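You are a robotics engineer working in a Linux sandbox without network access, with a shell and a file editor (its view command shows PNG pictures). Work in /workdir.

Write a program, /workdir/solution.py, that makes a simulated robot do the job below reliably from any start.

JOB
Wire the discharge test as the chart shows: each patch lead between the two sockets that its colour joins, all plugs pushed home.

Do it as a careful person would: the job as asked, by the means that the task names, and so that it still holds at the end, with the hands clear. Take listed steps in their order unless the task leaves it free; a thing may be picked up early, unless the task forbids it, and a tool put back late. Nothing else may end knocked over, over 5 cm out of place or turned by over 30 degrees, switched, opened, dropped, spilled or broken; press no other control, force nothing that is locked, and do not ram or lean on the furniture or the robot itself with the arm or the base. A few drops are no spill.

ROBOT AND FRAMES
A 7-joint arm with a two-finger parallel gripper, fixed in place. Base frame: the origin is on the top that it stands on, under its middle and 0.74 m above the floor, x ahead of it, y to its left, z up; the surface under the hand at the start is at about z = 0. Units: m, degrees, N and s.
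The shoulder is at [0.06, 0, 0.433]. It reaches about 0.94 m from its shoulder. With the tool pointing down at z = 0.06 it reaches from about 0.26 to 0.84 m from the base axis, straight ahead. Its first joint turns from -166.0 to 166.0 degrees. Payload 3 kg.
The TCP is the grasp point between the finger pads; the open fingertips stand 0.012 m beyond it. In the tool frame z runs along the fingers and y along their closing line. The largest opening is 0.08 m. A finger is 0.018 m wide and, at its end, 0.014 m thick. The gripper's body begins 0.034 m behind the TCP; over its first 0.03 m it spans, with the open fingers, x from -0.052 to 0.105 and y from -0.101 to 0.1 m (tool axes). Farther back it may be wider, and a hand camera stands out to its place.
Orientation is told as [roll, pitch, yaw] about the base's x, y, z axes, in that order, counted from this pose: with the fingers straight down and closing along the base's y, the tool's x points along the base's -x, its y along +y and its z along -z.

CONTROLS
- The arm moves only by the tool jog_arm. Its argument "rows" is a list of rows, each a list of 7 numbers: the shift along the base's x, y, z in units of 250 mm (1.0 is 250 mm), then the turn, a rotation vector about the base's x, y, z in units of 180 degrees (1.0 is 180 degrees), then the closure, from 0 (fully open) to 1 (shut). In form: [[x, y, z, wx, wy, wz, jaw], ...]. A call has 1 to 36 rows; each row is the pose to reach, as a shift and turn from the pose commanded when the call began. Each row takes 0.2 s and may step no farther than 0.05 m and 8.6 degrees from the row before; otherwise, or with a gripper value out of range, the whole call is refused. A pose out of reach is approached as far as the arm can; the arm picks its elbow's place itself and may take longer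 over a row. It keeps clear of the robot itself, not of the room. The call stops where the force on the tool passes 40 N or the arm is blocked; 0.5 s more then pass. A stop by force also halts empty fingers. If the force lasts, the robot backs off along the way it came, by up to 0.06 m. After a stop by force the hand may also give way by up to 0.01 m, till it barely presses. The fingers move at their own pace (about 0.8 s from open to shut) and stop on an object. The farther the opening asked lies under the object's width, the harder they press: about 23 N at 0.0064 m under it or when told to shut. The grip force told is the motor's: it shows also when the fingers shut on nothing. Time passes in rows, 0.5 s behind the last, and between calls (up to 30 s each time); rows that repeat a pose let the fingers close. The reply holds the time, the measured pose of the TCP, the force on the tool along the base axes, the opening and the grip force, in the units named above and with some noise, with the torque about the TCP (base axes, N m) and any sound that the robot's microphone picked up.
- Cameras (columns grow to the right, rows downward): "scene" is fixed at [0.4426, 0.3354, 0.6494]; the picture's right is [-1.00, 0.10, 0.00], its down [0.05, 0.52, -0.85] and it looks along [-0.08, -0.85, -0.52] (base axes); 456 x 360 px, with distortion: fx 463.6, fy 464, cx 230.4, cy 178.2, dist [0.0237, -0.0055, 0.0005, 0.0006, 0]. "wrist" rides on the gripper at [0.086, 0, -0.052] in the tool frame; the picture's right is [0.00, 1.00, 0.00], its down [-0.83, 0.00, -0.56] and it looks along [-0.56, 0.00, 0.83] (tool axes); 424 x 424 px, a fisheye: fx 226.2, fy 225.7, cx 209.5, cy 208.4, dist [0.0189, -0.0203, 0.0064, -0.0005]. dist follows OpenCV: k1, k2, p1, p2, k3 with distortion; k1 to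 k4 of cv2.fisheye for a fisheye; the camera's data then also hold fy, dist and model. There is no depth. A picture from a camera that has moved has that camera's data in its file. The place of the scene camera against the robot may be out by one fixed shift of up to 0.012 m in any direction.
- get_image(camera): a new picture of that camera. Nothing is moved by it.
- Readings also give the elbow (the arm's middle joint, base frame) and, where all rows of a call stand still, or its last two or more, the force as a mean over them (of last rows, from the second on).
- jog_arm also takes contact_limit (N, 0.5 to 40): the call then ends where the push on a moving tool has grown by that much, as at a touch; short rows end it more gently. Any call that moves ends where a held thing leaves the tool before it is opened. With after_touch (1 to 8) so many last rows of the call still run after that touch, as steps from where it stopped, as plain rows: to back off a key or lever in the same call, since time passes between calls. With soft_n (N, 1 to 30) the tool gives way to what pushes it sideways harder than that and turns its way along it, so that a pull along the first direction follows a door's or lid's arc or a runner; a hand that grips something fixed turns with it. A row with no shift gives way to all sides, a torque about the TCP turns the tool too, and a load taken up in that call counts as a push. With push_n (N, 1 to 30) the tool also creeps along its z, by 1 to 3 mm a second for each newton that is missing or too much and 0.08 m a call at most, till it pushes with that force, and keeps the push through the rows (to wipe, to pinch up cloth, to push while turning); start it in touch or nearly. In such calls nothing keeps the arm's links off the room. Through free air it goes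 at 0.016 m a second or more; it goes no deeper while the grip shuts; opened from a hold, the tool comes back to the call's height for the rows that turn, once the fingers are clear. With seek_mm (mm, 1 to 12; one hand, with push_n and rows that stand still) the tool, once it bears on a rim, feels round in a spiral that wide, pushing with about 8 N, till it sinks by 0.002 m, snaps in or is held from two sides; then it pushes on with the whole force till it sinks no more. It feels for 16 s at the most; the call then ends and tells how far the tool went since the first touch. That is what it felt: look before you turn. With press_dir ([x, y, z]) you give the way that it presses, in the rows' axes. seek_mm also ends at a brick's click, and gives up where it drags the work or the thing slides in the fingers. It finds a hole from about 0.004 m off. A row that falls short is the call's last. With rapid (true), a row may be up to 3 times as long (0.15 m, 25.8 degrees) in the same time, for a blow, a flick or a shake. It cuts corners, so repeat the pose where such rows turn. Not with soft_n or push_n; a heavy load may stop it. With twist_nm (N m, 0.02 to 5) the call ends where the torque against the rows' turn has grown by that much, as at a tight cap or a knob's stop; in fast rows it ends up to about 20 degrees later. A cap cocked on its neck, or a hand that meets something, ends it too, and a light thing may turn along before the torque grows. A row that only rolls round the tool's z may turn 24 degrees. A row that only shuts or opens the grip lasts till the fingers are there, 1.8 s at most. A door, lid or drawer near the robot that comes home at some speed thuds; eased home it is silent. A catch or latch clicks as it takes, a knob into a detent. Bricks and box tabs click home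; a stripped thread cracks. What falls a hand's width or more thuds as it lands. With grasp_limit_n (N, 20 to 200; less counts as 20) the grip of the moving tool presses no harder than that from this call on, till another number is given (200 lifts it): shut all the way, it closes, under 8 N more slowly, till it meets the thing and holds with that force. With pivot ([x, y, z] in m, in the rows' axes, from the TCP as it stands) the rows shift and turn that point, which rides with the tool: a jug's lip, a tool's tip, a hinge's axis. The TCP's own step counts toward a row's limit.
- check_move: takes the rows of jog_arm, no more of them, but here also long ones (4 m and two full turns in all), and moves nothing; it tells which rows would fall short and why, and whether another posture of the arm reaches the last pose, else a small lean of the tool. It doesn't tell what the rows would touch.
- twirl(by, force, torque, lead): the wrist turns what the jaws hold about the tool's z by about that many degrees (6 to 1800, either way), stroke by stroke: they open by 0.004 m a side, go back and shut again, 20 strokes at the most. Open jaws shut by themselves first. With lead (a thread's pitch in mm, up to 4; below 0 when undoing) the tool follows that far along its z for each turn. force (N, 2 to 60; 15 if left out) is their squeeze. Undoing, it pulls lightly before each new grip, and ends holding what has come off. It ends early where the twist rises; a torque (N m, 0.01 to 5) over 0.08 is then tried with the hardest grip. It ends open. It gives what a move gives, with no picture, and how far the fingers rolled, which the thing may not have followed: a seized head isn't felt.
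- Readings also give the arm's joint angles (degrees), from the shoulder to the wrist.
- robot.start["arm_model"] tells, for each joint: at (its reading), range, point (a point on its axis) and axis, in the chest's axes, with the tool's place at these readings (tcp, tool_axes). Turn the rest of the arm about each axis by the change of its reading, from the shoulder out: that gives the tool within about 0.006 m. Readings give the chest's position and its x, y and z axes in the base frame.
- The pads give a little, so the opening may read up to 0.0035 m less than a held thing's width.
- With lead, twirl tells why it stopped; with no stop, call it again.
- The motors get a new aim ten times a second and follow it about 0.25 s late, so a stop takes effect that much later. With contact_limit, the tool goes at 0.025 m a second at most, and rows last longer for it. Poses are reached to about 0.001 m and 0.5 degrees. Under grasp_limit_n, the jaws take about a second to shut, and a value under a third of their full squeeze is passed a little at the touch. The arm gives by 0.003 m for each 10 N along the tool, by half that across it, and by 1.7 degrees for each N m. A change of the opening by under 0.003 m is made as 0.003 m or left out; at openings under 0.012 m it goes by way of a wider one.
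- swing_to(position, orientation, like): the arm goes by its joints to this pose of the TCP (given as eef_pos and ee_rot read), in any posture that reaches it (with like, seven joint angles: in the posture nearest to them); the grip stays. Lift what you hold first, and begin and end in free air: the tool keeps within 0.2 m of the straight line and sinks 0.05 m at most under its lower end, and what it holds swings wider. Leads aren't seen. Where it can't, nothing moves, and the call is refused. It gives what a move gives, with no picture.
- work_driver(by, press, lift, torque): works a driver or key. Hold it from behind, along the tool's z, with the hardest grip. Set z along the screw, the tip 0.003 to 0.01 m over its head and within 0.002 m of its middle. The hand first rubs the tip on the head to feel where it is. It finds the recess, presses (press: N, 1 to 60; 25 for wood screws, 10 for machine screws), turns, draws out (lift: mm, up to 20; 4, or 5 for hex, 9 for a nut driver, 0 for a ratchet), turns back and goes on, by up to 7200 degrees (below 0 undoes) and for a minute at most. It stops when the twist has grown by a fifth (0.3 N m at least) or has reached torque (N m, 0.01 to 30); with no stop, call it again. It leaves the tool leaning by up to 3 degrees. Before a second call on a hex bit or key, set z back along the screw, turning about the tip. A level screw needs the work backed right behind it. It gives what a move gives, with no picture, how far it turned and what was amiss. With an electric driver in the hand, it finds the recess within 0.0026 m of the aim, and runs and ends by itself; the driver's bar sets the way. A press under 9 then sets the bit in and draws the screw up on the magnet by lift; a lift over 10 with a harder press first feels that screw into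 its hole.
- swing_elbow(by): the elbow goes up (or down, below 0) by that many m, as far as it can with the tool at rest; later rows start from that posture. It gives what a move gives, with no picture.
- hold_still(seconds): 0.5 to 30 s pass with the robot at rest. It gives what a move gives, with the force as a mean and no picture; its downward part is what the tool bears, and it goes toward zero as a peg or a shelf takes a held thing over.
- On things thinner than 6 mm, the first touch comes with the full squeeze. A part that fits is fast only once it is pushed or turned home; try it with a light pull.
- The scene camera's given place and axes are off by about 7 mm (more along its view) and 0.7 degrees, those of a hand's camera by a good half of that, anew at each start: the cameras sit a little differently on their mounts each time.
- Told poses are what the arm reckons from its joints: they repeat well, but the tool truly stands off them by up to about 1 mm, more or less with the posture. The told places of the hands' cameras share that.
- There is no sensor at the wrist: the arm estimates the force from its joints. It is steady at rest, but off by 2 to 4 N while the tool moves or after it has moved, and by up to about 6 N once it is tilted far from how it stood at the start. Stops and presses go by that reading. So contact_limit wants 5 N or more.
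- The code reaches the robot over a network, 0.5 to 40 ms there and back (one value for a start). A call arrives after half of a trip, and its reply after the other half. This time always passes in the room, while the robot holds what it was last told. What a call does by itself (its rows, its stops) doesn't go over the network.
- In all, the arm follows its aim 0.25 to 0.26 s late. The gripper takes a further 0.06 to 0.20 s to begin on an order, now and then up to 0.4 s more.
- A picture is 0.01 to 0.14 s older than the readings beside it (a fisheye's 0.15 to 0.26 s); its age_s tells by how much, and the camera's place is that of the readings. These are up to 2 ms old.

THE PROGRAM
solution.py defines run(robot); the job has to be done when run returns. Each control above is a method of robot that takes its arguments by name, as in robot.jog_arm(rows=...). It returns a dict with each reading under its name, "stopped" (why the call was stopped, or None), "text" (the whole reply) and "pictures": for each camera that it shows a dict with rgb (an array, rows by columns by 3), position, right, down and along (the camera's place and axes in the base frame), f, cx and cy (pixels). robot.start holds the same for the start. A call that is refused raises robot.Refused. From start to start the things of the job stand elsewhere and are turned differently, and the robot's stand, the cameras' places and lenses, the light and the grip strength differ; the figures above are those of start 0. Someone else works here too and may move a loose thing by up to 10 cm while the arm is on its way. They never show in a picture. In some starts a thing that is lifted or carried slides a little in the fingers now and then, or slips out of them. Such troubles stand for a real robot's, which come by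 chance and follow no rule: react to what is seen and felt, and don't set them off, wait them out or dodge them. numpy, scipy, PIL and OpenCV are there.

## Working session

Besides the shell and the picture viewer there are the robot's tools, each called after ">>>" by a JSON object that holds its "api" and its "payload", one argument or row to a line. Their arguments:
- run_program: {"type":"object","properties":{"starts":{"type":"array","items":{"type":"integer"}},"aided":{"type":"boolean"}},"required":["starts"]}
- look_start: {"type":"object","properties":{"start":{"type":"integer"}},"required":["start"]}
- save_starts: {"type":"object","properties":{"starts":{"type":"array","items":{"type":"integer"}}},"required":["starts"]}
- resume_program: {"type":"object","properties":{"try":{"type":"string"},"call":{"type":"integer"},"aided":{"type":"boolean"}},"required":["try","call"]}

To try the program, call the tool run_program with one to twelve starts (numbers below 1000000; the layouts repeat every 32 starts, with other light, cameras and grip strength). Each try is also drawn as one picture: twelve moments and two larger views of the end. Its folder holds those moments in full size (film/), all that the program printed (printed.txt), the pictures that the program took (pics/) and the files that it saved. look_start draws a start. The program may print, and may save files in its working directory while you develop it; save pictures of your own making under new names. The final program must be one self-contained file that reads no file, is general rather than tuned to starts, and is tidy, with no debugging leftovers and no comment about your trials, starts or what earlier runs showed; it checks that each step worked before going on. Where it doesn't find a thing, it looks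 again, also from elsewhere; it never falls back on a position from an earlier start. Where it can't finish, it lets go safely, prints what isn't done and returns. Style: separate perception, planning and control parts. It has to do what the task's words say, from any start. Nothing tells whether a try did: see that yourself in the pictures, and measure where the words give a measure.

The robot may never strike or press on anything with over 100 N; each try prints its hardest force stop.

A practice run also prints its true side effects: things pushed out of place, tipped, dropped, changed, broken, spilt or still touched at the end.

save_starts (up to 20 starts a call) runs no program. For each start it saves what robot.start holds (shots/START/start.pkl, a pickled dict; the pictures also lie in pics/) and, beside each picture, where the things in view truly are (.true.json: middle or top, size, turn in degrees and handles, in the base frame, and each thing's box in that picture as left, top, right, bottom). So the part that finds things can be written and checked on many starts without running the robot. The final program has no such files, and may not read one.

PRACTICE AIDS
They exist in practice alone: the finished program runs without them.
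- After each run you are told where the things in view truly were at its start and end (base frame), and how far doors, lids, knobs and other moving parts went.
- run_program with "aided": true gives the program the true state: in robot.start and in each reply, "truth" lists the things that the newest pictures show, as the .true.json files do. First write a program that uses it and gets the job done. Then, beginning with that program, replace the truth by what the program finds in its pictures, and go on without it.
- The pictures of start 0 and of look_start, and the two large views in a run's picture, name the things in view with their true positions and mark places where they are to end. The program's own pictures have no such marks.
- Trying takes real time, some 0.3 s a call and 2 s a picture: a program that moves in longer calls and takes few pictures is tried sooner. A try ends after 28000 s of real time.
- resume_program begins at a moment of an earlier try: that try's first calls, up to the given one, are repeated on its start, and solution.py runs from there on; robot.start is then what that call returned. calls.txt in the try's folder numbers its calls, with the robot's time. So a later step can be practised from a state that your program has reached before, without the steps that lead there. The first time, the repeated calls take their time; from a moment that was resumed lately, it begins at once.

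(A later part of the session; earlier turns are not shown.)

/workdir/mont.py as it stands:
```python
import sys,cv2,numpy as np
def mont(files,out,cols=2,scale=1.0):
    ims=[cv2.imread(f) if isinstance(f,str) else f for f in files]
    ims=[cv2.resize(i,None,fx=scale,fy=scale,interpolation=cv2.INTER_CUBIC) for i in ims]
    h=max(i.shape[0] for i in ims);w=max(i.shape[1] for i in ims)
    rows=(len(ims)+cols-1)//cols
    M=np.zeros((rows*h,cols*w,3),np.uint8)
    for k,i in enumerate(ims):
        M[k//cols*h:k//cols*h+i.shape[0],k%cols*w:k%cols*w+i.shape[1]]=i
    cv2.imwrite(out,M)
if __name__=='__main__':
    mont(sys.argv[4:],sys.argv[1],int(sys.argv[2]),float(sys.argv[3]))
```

View /workdir/v/a.png

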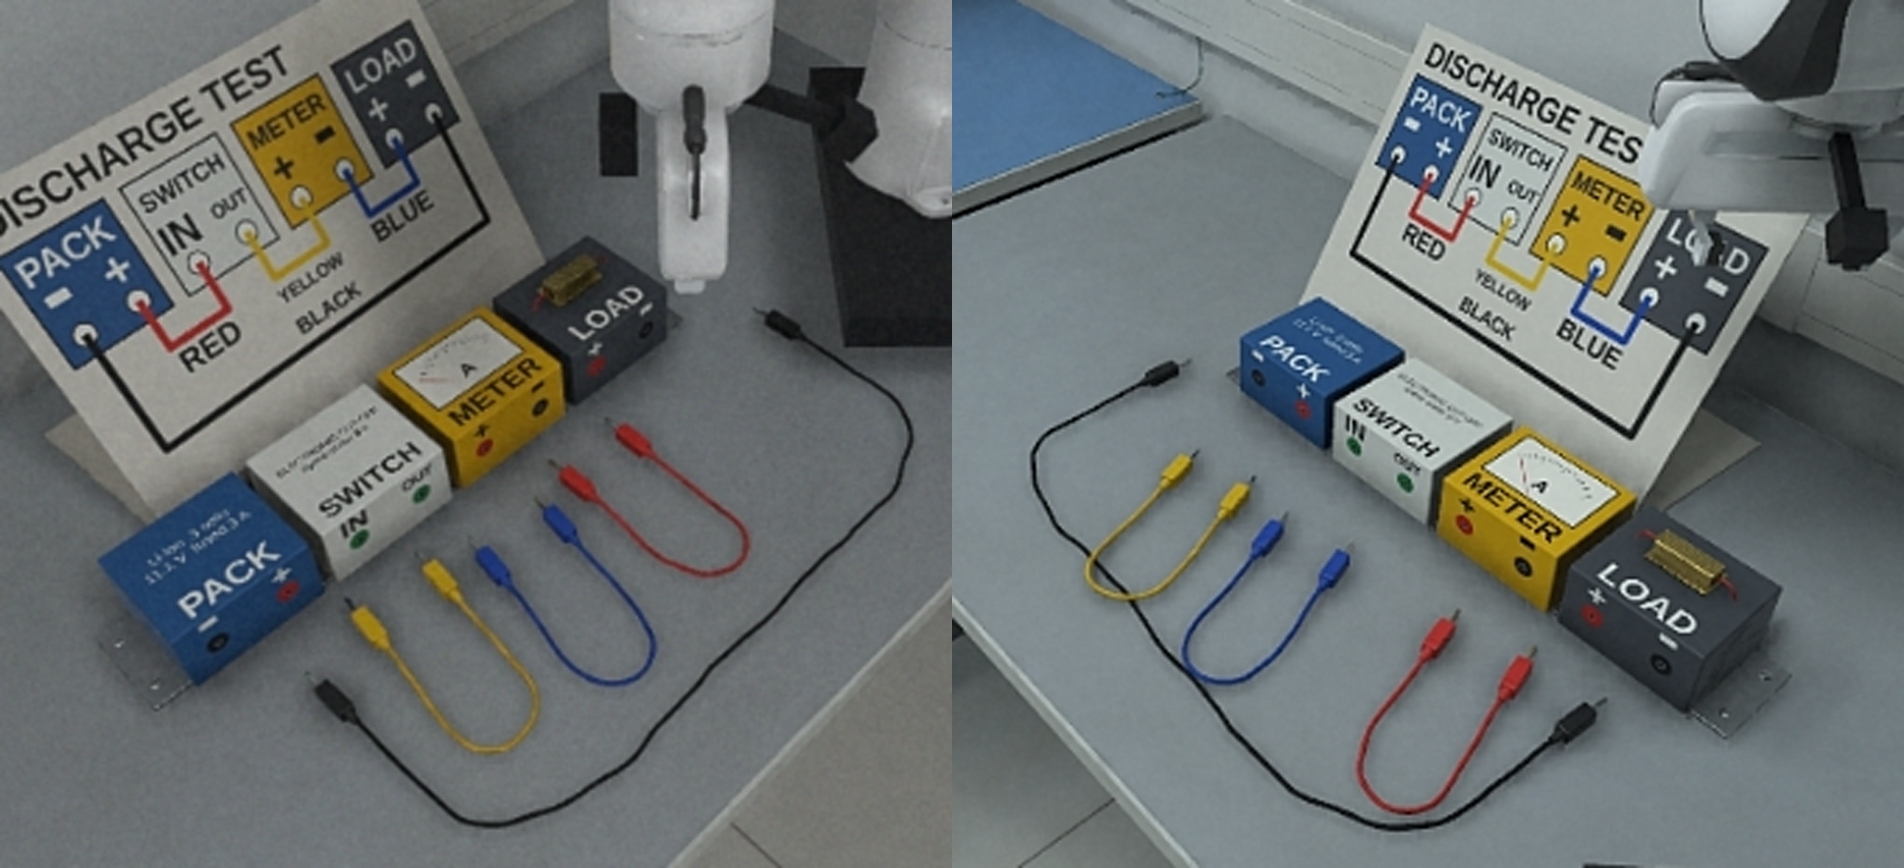

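```bash
cd /workdir; mkdir -p src; cat > src/geo0.py <<'E'
import numpy as np, cv2
from scipy.spatial.transform import Rotation as Rot
R_DOWN=np.diag([-1.,1.,-1.])
def rot_of(rpy): return Rot.from_euler('xyz',rpy,degrees=True).as_matrix()@R_DOWN
def project(p,P):
    P=np.asarray(P,float)
    R=np.array([p['right'],p['down'],p['along']])
    c=(P-np.asarray(p['position']))@R.T
    d=p['dist']
    if p['model']=='fisheye':
        r=np.hypot(c[...,0],c[...,1]);th=np.arctan2(r,c[...,2]);t2=th*th
        s=th*(1+t2*(d[0]+t2*(d[1]+t2*(d[2]+t2*d[3]))))/np.maximum(r,1e-9)
        x,y=c[...,0]*s,c[...,1]*s
    else:
        a,b=c[...,0]/c[...,2],c[...,1]/c[...,2];r2=a*a+b*b
        k=1+r2*(d[0]+r2*(d[1]+r2*d[4]))
        x=a*k+2*d[2]*a*b+d[3]*(r2+2*a*a);y=b*k+d[2]*(r2+2*b*b)+2*d[3]*a*b
    return np.stack([p['f']*x+p['cx'],p['fy']*y+p['cy']],-1)
def ortho(p,o,u,v,w,h,res):
    i,j=np.meshgrid(np.arange(w),np.arange(h))
    P=np.asarray(o)+res*(i[...,None]*np.asarray(u)+j[...,None]*np.asarray(v))
    q=project(p,P).astype(np.float32)
    return cv2.remap(p['rgb'],q[...,0],q[...,1],cv2.INTER_CUBIC)
E
python3 - <<'E'
import sys;sys.path.insert(0,'src')
from geo0 import *
import pickle
d=pickle.load(open('shots/10/start.pkl','rb'))
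ims=[]
for c in ('scene','wrist'):
  im=ortho(d['pictures'][c],[0.1,0.6,0.05],[1,0,0],[0,-1,0],700,600,.001)[...,::-1].copy()
  for k in range(0,700,100): cv2.line(im,(k,0),(k,600),(0,255,0),1);cv2.line(im,(0,k),(700,k),(0,255,0),1)
  ims.append(im)
cv2.imwrite('v/a.png',np.hstack(ims))
E
```

```text
(no output)
```

View /workdir/v/a.png

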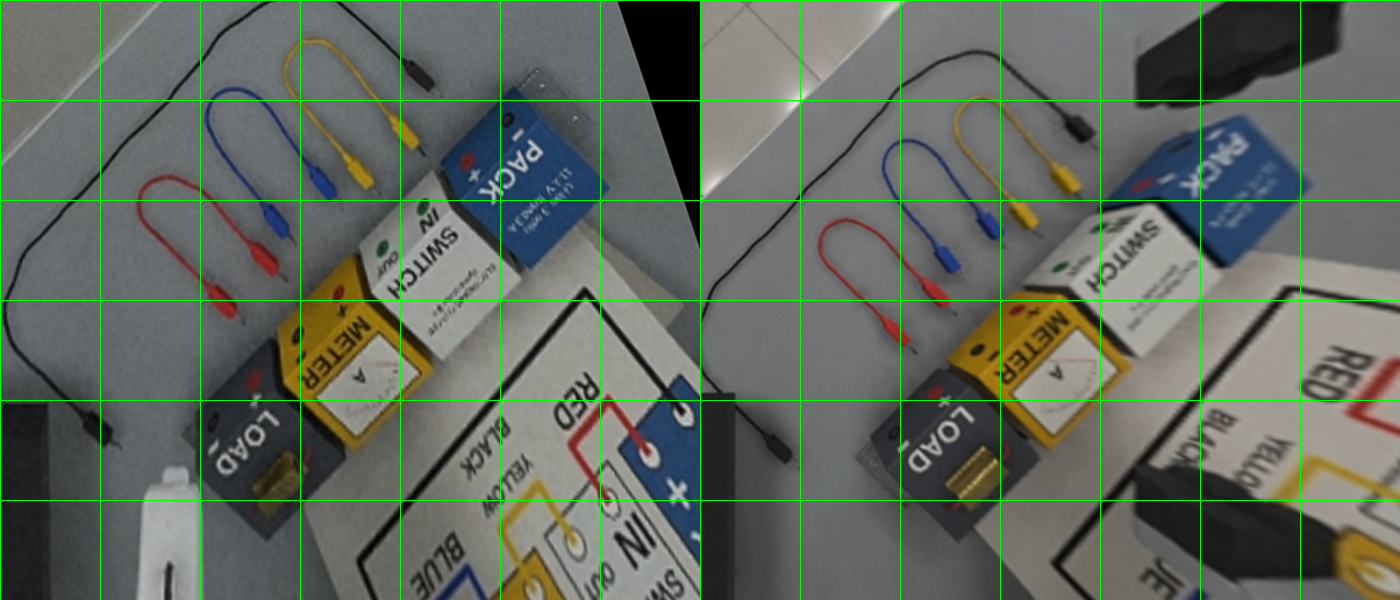

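```bash
cd /workdir; cat src/geo0.py > solution.py; cat >> solution.py <<'E'
import pickle,time
def run(robot):
    st={'r':robot.start};log=[]
    def move(p,R,jaw=0,step=.04,**k):
        r=st['r'];p0=np.array(r['eef_pos']);R0=rot_of(r['ee_rot'])
        w=Rot.from_matrix(R@R0.T).as_rotvec();d=np.array(p)-p0
        n=int(max(np.linalg.norm(d)/step,np.degrees(np.linalg.norm(w))/7))+1
        rows=[list(d*i/n/.25)+list(w*i/n/np.pi)+[jaw] for i in range(1,n+1)]
        rows+=[rows[-1]]*2
        st['r']=r=robot.jog_arm(rows=rows,**k)
        print(np.round(p,4),r['text'].replace('\n',' | '),list(r.get('pictures',{})),list(r))
    def pic(c='wrist'):
        r=robot.get_image(camera=c);log.append(r)
    a=np.radians(-44);n=np.array([np.cos(a),np.sin(a),0]);u=np.array([-n[1],n[0],0]);o=np.array([.465,.32,0]);z=np.array([0,0,1.])
    move(o-.16*n+.28*z,rot_of([0,0,-44]));pic();print(log[-1]['text'],list(log[-1]))
    move(o-.16*n+.2*z,rot_of([0,0,-44]));pic()
    for uu in (.18,.06,-.06,-.18):
        move(o-.04*n+.05*z+uu*u,rot_of([0,0,-44]));pic()
    move(o-.04*n+.05*z-.18*u,rot_of([0,0,-44]),1);pic();pic('scene')
    for uu in (-.12,0,.12):
        move(o-.09*n+.09*z+uu*u,rot_of([0,0,-44]),0);pic()
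    for uu in (-.12,0,.12):
        move(o-.06*n+.1*z+uu*u,rot_of([0,25,-44]),0);pic()
    for uu in (-.12,0,.12):
        move(o-.06*n+.1*z+uu*u,rot_of([0,0,10]),0);pic()
    move(o-.06*n+.1*z-.18*u,rot_of([0,0,-44]),1)
    move(o-.06*n+.025*z-.18*u,rot_of([0,0,-44]),1)
    move(o-.06*n+.0*z-.18*u,rot_of([0,0,-44]),1,contact_limit=6);pic();pic('scene')
    move(o-.06*n+.1*z-.18*u,rot_of([0,0,-44]),1)
    pickle.dump(log,open('log.pkl','wb'))
E
```

```text
(no output)
```

>>> {"api": "run_program", "payload": {
  "starts": [10],
  "aided": true
}}

```text
start 10: the program ran to its end; ended at 37 s after 39 calls; force stops 1, the hardest at 40 N; side effects: none; picture: runs/003_start10/film.png
truly, at the start (base frame, m): red patch lead middle [0.281, 0.347, 0.003]; red banana plug middle [0.373, 0.3, 0.007], turned -135.0 degrees; red banana plug middle [0.328, 0.255, 0.007], turned -135.0 degrees; yellow patch lead middle [0.436, 0.487, 0.003]; yellow banana plug middle [0.524, 0.433, 0.007], turned -140.0 degrees; yellow banana plug middle [0.475, 0.391, 0.007], turned -140.0 degrees; blue patch lead middle [0.351, 0.437, 0.003]; blue banana plug middle [0.436, 0.379, 0.007], turned -142.0 degrees; blue banana plug middle [0.385, 0.339, 0.007], turned -142.0 degrees; black patch lead middle [0.254, 0.414, 0.002]; black banana plug middle [0.193, 0.121, 0.007], turned -133.0 degrees; black banana plug middle [0.541, 0.494, 0.007], turned -133.0 degrees; wiring chart middle [0.61, 0.148, 0.133], turned -131.0 degrees
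truly, at the end (base frame, m): red patch lead middle [0.281, 0.347, 0.003]; red banana plug middle [0.373, 0.3, 0.007], turned -135.0 degrees; red banana plug middle [0.328, 0.255, 0.007], turned -135.0 degrees; yellow patch lead middle [0.436, 0.487, 0.003]; yellow banana plug middle [0.524, 0.433, 0.007], turned -140.0 degrees; yellow banana plug middle [0.475, 0.391, 0.007], turned -140.0 degrees; blue patch lead middle [0.351, 0.437, 0.003]; blue banana plug middle [0.436, 0.379, 0.007], turned -142.0 degrees; blue banana plug middle [0.385, 0.339, 0.007], turned -142.0 degrees; black patch lead middle [0.254, 0.414, 0.002]; black banana plug middle [0.193, 0.121, 0.007], turned -133.0 degrees; black banana plug middle [0.541, 0.494, 0.007], turned -133.0 degrees; wiring chart middle [0.61, 0.148, 0.133], turned -131.0 degrees
ngles', 'elbow', "joints allow a turn about the tool's z of", 'chest position', 'chest axes', 'truth', 'pictures']
[0.2968 0.2322 0.025 ] t: 34.1 | eef_pos: [0.2977, 0.2319, 0.0248] | ee_rot: [0.0, 0.1, -43.9] | force: [-0.7, 0.3, -3.4] | mean force: [-0.28, 0.54, -3.58] | moment: [0.01, -0.14, 0.03] | grip_width: 0.0 | grip_force: 24.1 | joint angles: [43.7, 39.6, 0.8, 155.6, 1.3, -15.2, 86.8] | elbow: [0.2509, 0.1842, 0.624] | joints allow a turn about the tool's z of: [110.0, -360.0] | chest position: [-0.0001, -0.0, 0.4329] | chest axes: [[1.0, 0.0, 0.0], [0.0, 1.0, 0.0], [0.0, 0.0, 1.0]] [] ['stopped', 'text', 't', 'eef_pos', 'ee_rot', 'force', 'mean force', 'moment', 'grip_width', 'grip_force', 'joint angles', 'elbow', "joints allow a turn about the tool's z of", 'chest position', 'chest axes', 'truth', 'pictures']
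[0.2968 0.2322 0.    ] t: 35.4 | eef_pos: [0.2962, 0.2323, 0.013] | ee_rot: [0.0, 0.1, -43.9] | force: [-0.6, 1.7, -0.4] | moment: [-0.19, 0.03, -0.16] | grip_width: 0.0099 | grip_force: 0.0 | joint angles: [43.9, 42.2, 0.8, 154.3, 1.6, -16.5, 86.8] | elbow: [0.2561, 0.1899, 0.6122] | joints allow a turn about the tool's z of: [100.0, -360.0] | chest position: [-0.0001, -0.0, 0.4329] | chest axes: [[1.0, 0.0, 0.0], [0.0, 1.0, 0.0], [0.0, 0.0, 1.0]] | stops so far: 1, the hardest at 40 N | stopped in row 1: the force on the tool passed its limit at 40 N (the readings are from after the stop); the commanded pose is now the measured one [] ['stopped', 'text', 't', 'eef_pos', 'ee_rot', 'force', 'moment', 'grip_width', 'grip_force', 'joint angles', 'elbow', "joints allow a turn about the tool's z of", 'chest position', 'chest axes', 'stops so far', 'stopped in row 1', 'truth', 'pictures']
[0.2968 0.2322 0.1   ] t: 37.1 | eef_pos: [0.2965, 0.2319, 0.099] | ee_rot: [0.0, 0.1, -43.9] | force: [-0.5, 1.1, -1.9] | mean force: [-0.76, 0.77, -1.62] | moment: [-0.07, 0.06, -0.12] | grip_width: 0.0 | grip_force: 0.1 | joint angles: [44.1, 21.8, 1.0, 163.1, 2.9, -4.9, 85.9] | elbow: [0.1978, 0.1361, 0.696] | joints allow a turn about the tool's z of: [90.0, -360.0] | chest position: [-0.0001, -0.0, 0.4329] | chest axes: [[1.0, 0.0, 0.0], [0.0, 1.0, 0.0], [0.0, 0.0, 1.0]] | stops so far: 1, the hardest at 40 N [] ['stopped', 'text', 't', 'eef_pos', 'ee_rot', 'force', 'mean force', 'moment', 'grip_width', 'grip_force', 'joint angles', 'elbow', "joints allow a turn about the tool's z of", 'chest position', 'chest axes', 'stops so far', 'truth', 'pictures']
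```

```bash
cd /workdir; ls runs/003_start10 runs/003_start10/pics | head -80 | tr '\n' ' '; cut -c1-330 runs/003_start10/printed.txt | head -24; cat runs/003_start10/calls.txt | head -5;  python3 mont.py v/a.png 4 1.1 $(ls runs/003_start10/pics/*_wrist.png | head -17 | tail -16)
```

```text
runs/003_start10: calls.txt film film.png log.pkl pics printed.txt solution.py  runs/003_start10/pics: 000_scene.json 000_scene.png 000_wrist.json 000_wrist.png 002_wrist.json 002_wrist.png 004_wrist.json 004_wrist.png 007_wrist.json 007_wrist.png 009_wrist.json 009_wrist.png 011_wrist.json 011_wrist.png 014_wrist.json 014_wrist.png 016_wrist.json 016_wrist.png 017_scene.json 017_scene.png 019_wrist.json 019_wrist.png 021_wrist.json 021_wrist.png 023_wrist.json 023_wrist.png 026_wrist.json 026_wrist.png 028_wrist.json 028_wrist.png 030_wrist.json 030_wrist.png 033_wrist.json 033_wrist.png 035_wrist.json 035_wrist.png 037_wrist.json 037_wrist.png 042_wrist.json 042_wrist.png 043_scene.json 043_scene.png [0.3499 0.4311 0.28  ] t: 2.3 | eef_pos: [0.3502, 0.4314, 0.2804] | ee_rot: [-0.2, 0.0, -44.1] | force: [0.4, 0.8, 0.1] | mean force: [0.27, 1.07, 0.02] | moment: [-0.09, 0.12, 0.07] | grip_width: 0.08 | grip_force: 0.0 | joint angles: [51.3, 8.2, 4.8, 132.8, -1.1, 39.2, 101.0] | elbow: [0.1341, 0.1029, 0.7341] | joints allow a 
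taken ['stopped', 'text', 'taken', 'truth', 'pictures']
[0.3499 0.4311 0.2   ] t: 3.9 | eef_pos: [0.3488, 0.4306, 0.1995] | ee_rot: [0.3, -0.1, -44.1] | force: [-0.7, 0.6, -1.1] | mean force: [-0.17, 0.8, -1.52] | moment: [-0.09, -0.06, -0.01] | grip_width: 0.08 | grip_force: 0.0 | joint angles: [51.7, 18.3, 4.2, 133.9, -3.1, 27.6, 102.5] | elbow: [0.1652, 0.143, 0.7071] | joints all
[0.5613 0.4773 0.05  ] t: 6.3 | eef_pos: [0.5622, 0.4772, 0.0502] | ee_rot: [-0.1, 0.3, -43.9] | force: [0.3, 1.6, -2.4] | mean force: [0.45, 1.62, -2.34] | moment: [-0.09, 0.03, 0.02] | grip_width: 0.08 | grip_force: 0.0 | joint angles: [41.8, 59.7, 1.9, 84.8, -2.4, 35.7, 88.6] | elbow: [0.292, 0.2121, 0.5211] | joints allow a 
[0.4779 0.3909 0.05  ] t: 8.1 | eef_pos: [0.4778, 0.391, 0.0505] | ee_rot: [-0.2, -0.1, -43.9] | force: [-0.7, 1.1, -0.5] | mean force: [-0.86, 0.22, -0.33] | moment: [-0.06, -0.08, -0.07] | grip_width: 0.08 | grip_force: 0.1 | joint angles: [41.8, 45.6, 1.0, 115.7, -2.6, 18.9, 88.9] | elbow: [0.2702, 0.19, 0.595] | joints allow
[0.3945 0.3046 0.05  ] t: 9.7 | eef_pos: [0.3947, 0.3051, 0.0501] | ee_rot: [0.1, -0.1, -43.9] | force: [-0.6, 1.4, -1.7] | mean force: [-0.99, 1.16, -1.3] | moment: [-0.25, -0.11, 0.06] | grip_width: 0.08 | grip_force: 0.2 | joint angles: [41.8, 37.3, 0.1, 139.0, -2.5, 3.7, 88.3] | elbow: [0.2509, 0.1709, 0.6351] | joints allow
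[0.3112 0.2183 0.05  ] t: 11.4 | eef_pos: [0.3107, 0.2184, 0.0498] | ee_rot: [0.1, -0.1, -43.9] | force: [-1.4, 0.2, -0.7] | mean force: [-1.22, 0.07, -0.52] | moment: [0.06, -0.13, -0.03] | grip_width: 0.08 | grip_force: 0.1 | joint angles: [41.7, 33.9, -1.0, 158.3, -2.1, -12.3, 86.8] | elbow: [0.2432, 0.162, 0.649] | joints al
[0.3112 0.2183 0.05  ] t: 13.1 | eef_pos: [0.3114, 0.2182, 0.0497] | ee_rot: [0.1, -0.1, -44.3] | force: [-0.6, 0.4, -0.6] | mean force: [-0.6, 0.44, -0.65] | moment: [0.09, 0.03, 0.0] | grip_width: 0.0 | grip_force: 21.8 | joint angles: [41.6, 33.9, -0.9, 158.2, -1.9, -12.2, 87.0] | elbow: [0.2438, 0.1609, 0.6489] | joints allo
[0.3169 0.2962 0.09  ] t: 14.8 | eef_pos: [0.3168, 0.2959, 0.0906] | ee_rot: [-0.2, 0.2, -44.0] | force: [0.9, -0.1, -2.2] | mean force: [0.8, 0.31, -1.84] | moment: [-0.14, 0.16, -0.04] | grip_width: 0.0794 | grip_force: 0.1 | joint angles: [49.1, 26.2, 0.3, 152.5, 2.2, 1.4, 91.1] | elbow: [0.1988, 0.1619, 0.68] | joints allow 
[0.4003 0.3825 0.09  ] t: 16.6 | eef_pos: [0.4006, 0.3825, 0.0897] | ee_rot: [0.2, 0.1, -43.9] | force: [0.6, 0.5, -0.7] | mean force: [0.69, 1.03, -0.76] | moment: [-0.12, -0.1, 0.0] | grip_width: 0.0794 | grip_force: 0.0 | joint angles: [48.0, 34.4, 0.3, 130.9, -0.1, 14.5, 92.3] | elbow: [0.225, 0.1842, 0.6471] | joints allow 
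[0.4836 0.4688 0.09  ] t: 18.1 | eef_pos: [0.4838, 0.4687, 0.0897] | ee_rot: [-0.2, 0.2, -43.9] | force: [0.0, -0.4, -0.7] | mean force: [0.09, 0.47, -1.2] | moment: [0.03, -0.1, -0.04] | grip_width: 0.0794 | grip_force: 0.0 | joint angles: [47.8, 46.3, 0.1, 104.5, 0.2, 29.4, 91.6] | elbow: [0.2518, 0.211, 0.592] | joints allow 
[0.3385 0.2754 0.1   ] t: 20.5 | eef_pos: [0.338, 0.2754, 0.1005] | ee_rot: [0.1, 24.8, -43.9] | force: [-1.0, 2.5, -3.7] | mean force: [-1.67, 1.68, -3.41] | moment: [0.0, 0.09, 0.02] | grip_width: 0.0794 | grip_force: 0.1 | joint angles: [-4.8, 32.4, 39.1, 150.0, 21.4, 11.3, 53.4] | elbow: [0.2869, 0.0331, 0.6663] | joints all
[0.4218 0.3617 0.1   ] t: 22.3 | eef_pos: [0.4215, 0.3617, 0.0994] | ee_rot: [-0.3, 24.8, -44.4] | force: [-2.5, 1.5, -2.5] | mean force: [-2.4, 1.62, -2.61] | moment: [-0.18, -0.1, -0.15] | grip_width: 0.0794 | grip_force: 0.0 | joint angles: [9.4, 38.9, 29.2, 128.5, 16.5, 22.8, 62.5] | elbow: [0.3051, 0.0811, 0.634] | joints a
[0.5052 0.448  0.1   ] t: 24.1 | eef_pos: [0.5055, 0.4483, 0.1003] | ee_rot: [0.3, 25.3, -43.9] | force: [-0.5, 0.7, -2.1] | mean force: [-0.74, 1.31, -2.11] | moment: [-0.1, 0.05, -0.11] | grip_width: 0.0794 | grip_force: 0.0 | joint angles: [18.7, 50.0, 23.6, 102.6, 12.2, 35.2, 68.9] | elbow: [0.3251, 0.1249, 0.5778] | joints 
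[0.3385 0.2754 0.1   ] t: 26.9 | eef_pos: [0.3386, 0.2758, 0.1003] | ee_rot: [-0.1, -0.1, 10.1] | force: [0.3, 1.1, -1.9] | mean force: [0.16, 0.5, -1.64] | moment: [-0.22, 0.07, -0.02] | grip_width: 0.0794 | grip_force: 0.1 | joint angles: [36.7, 24.6, 2.8, 152.3, -23.7, 3.4, 52.7] | elbow: [0.2228, 0.127, 0.686] | joints allow
[0.4218 0.3617 0.1   ] t: 28.4 | eef_pos: [0.4219, 0.361, 0.0994] | ee_rot: [-0.2, -0.1, 10.1] | force: [0.4, 0.6, -1.5] | mean force: [0.55, 0.94, -1.69] | moment: [-0.11, 0.07, -0.16] | grip_width: 0.0794 | grip_force: 0.0 | joint angles: [32.9, 33.4, 9.3, 131.0, -18.6, 16.8, 48.5] | elbow: [0.2562, 0.143, 0.6523] | joints all
[0.5052 0.448  0.1   ] t: 30.2 | eef_pos: [0.5049, 0.4485, 0.1] | ee_rot: [0.2, 0.0, 10.1] | force: [-0.9, 0.9, -1.7] | mean force: [-0.5, 1.27, -1.6] | moment: [-0.07, -0.08, -0.1] | grip_width: 0.0794 | grip_force: 0.1 | joint angles: [33.8, 45.6, 11.2, 105.1, -15.4, 30.6, 44.9] | elbow: [0.2859, 0.1711, 0.596] | joints allow 
[0.2968 0.2322 0.1   ] t: 32.8 | eef_pos: [0.2966, 0.2316, 0.1004] | ee_rot: [0.0, 0.1, -44.4] | force: [-0.8, 0.4, -1.4] | mean force: [-0.69, 0.25, -1.39] | moment: [0.03, -0.13, 0.04] | grip_width: 0.0 | grip_force: 24.1 | joint angles: [43.9, 21.5, 0.5, 163.2, 0.8, -4.7, 88.1] | elbow: [0.1979, 0.1341, 0.6968] | joints allow
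[0.2968 0.2322 0.025 ] t: 34.1 | eef_pos: [0.2977, 0.2319, 0.0248] | ee_rot: [0.0, 0.1, -43.9] | force: [-0.7, 0.3, -3.4] | mean force: [-0.28, 0.54, -3.58] | moment: [0.01, -0.14, 0.03] | grip_width: 0.0 | grip_force: 24.1 | joint angles: [43.7, 39.6, 0.8, 155.6, 1.3, -15.2, 86.8] | elbow: [0.2509, 0.1842, 0.624] | joints allow
[0.2968 0.2322 0.    ] t: 35.4 | eef_pos: [0.2962, 0.2323, 0.013] | ee_rot: [0.0, 0.1, -43.9] | force: [-0.6, 1.7, -0.4] | moment: [-0.19, 0.03, -0.16] | grip_width: 0.0099 | grip_force: 0.0 | joint angles: [43.9, 42.2, 0.8, 154.3, 1.6, -16.5, 86.8] | elbow: [0.2561, 0.1899, 0.6122] | joints allow a turn about the tool's z of: [
[0.2968 0.2322 0.1   ] t: 37.1 | eef_pos: [0.2965, 0.2319, 0.099] | ee_rot: [0.0, 0.1, -43.9] | force: [-0.5, 1.1, -1.9] | mean force: [-0.76, 0.77, -1.62] | moment: [-0.07, 0.06, -0.12] | grip_width: 0.0 | grip_force: 0.1 | joint angles: [44.1, 21.8, 1.0, 163.1, 2.9, -4.9, 85.9] | elbow: [0.1978, 0.1361, 0.696] | joints allow a
1 2.3 s jog_arm
2 2.4 s get_image
3 3.9 s jog_arm
4 4.0 s get_image
5 6.3 s jog_arm
```

View /workdir/v/a.png

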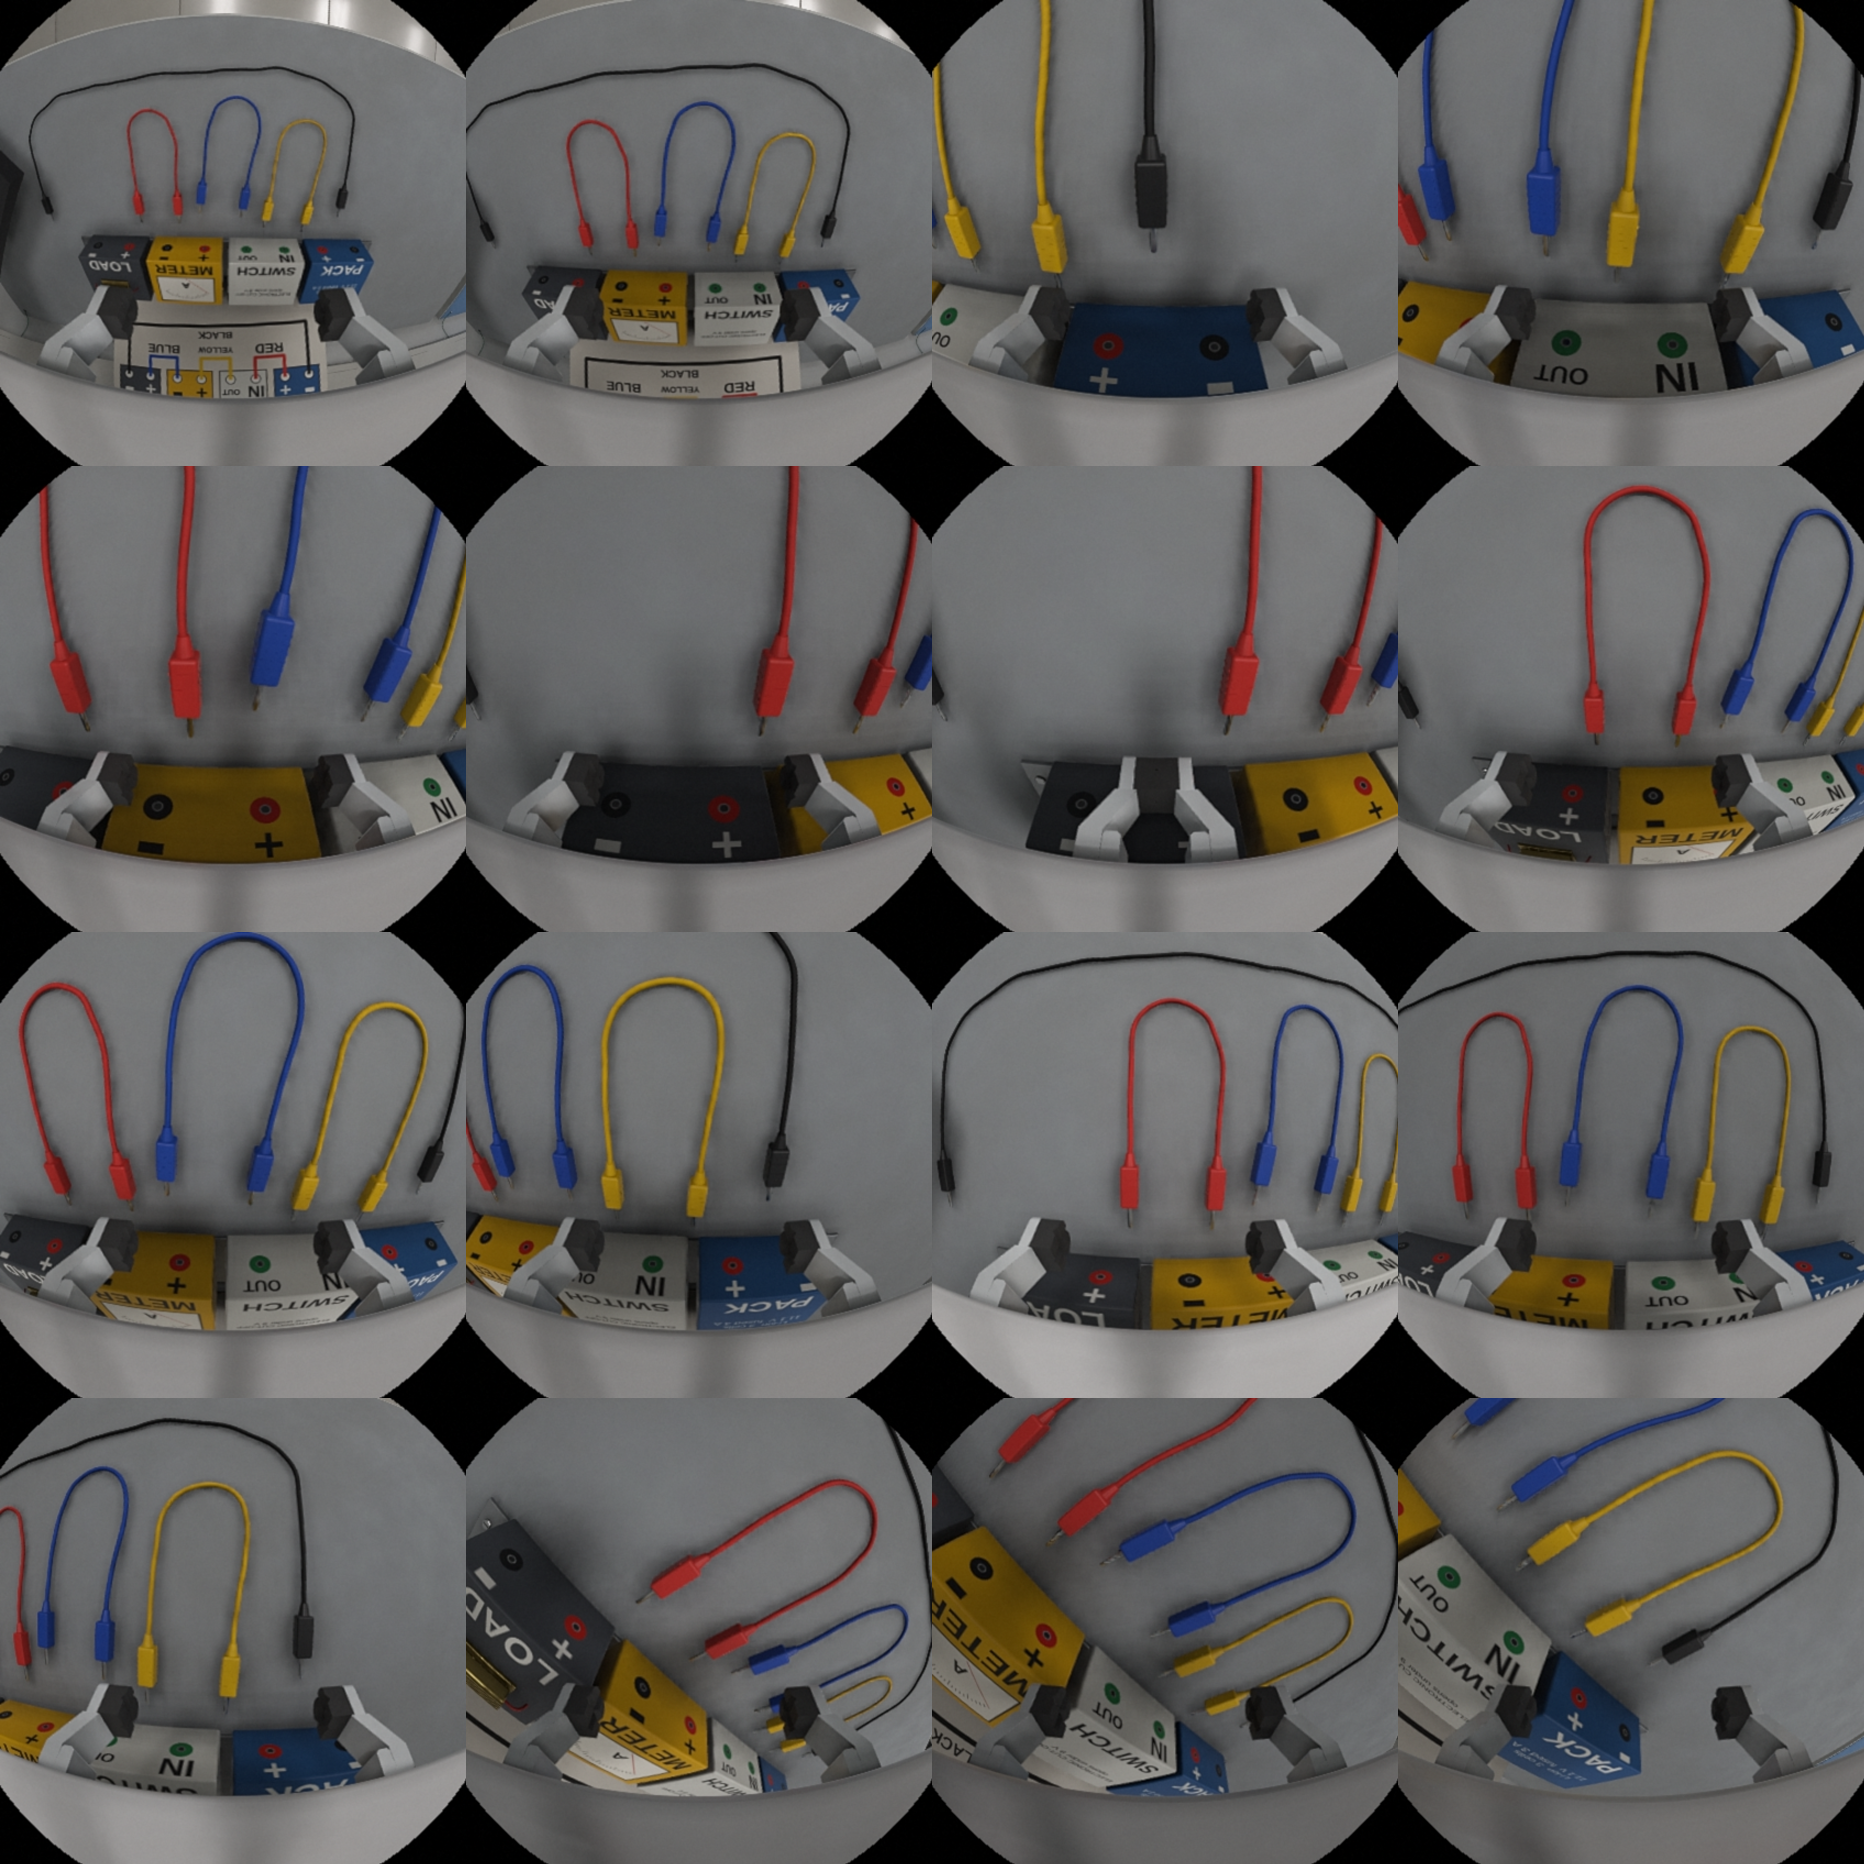

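```bash
cd /workdir; python3 - <<'E'
import sys;sys.path.insert(0,'src')
from geo0 import *
import pickle
log=pickle.load(open('runs/003_start10/log.pkl','rb'))
W=[l['pictures']['wrist'] for l in log if 'wrist' in l['pictures']]
print(log[0].keys(),len(W))
a=np.radians(-44);n=np.array([np.cos(a),np.sin(a),0]);u=np.array([-n[1],n[0],0]);o=np.array([.465,.32,0]);z=np.array([0,0,1.])
ims=[]
for k in (0,1,2,3,4,5,8,11,13,14):
  p=W[k]
  im=ortho(p,o+.26*u+.065*z,-u,-z,1560,225,1/3000)[...,::-1].copy()
  im=np.clip(im*1.6,0,255).astype(np.uint8)
  for x in range(0,1560,60): cv2.line(im,(x,0),(x,8),(0,255,0),1)
  for y in range(15,225,30): cv2.line(im,(0,y),(18,y),(0,255,0),1)
  ims.append(im[:200])
cv2.imwrite('v/a.png',np.vstack(ims))
E
```

```text
dict_keys(['stopped', 'text', 'taken', 'truth', 'pictures']) 17
```

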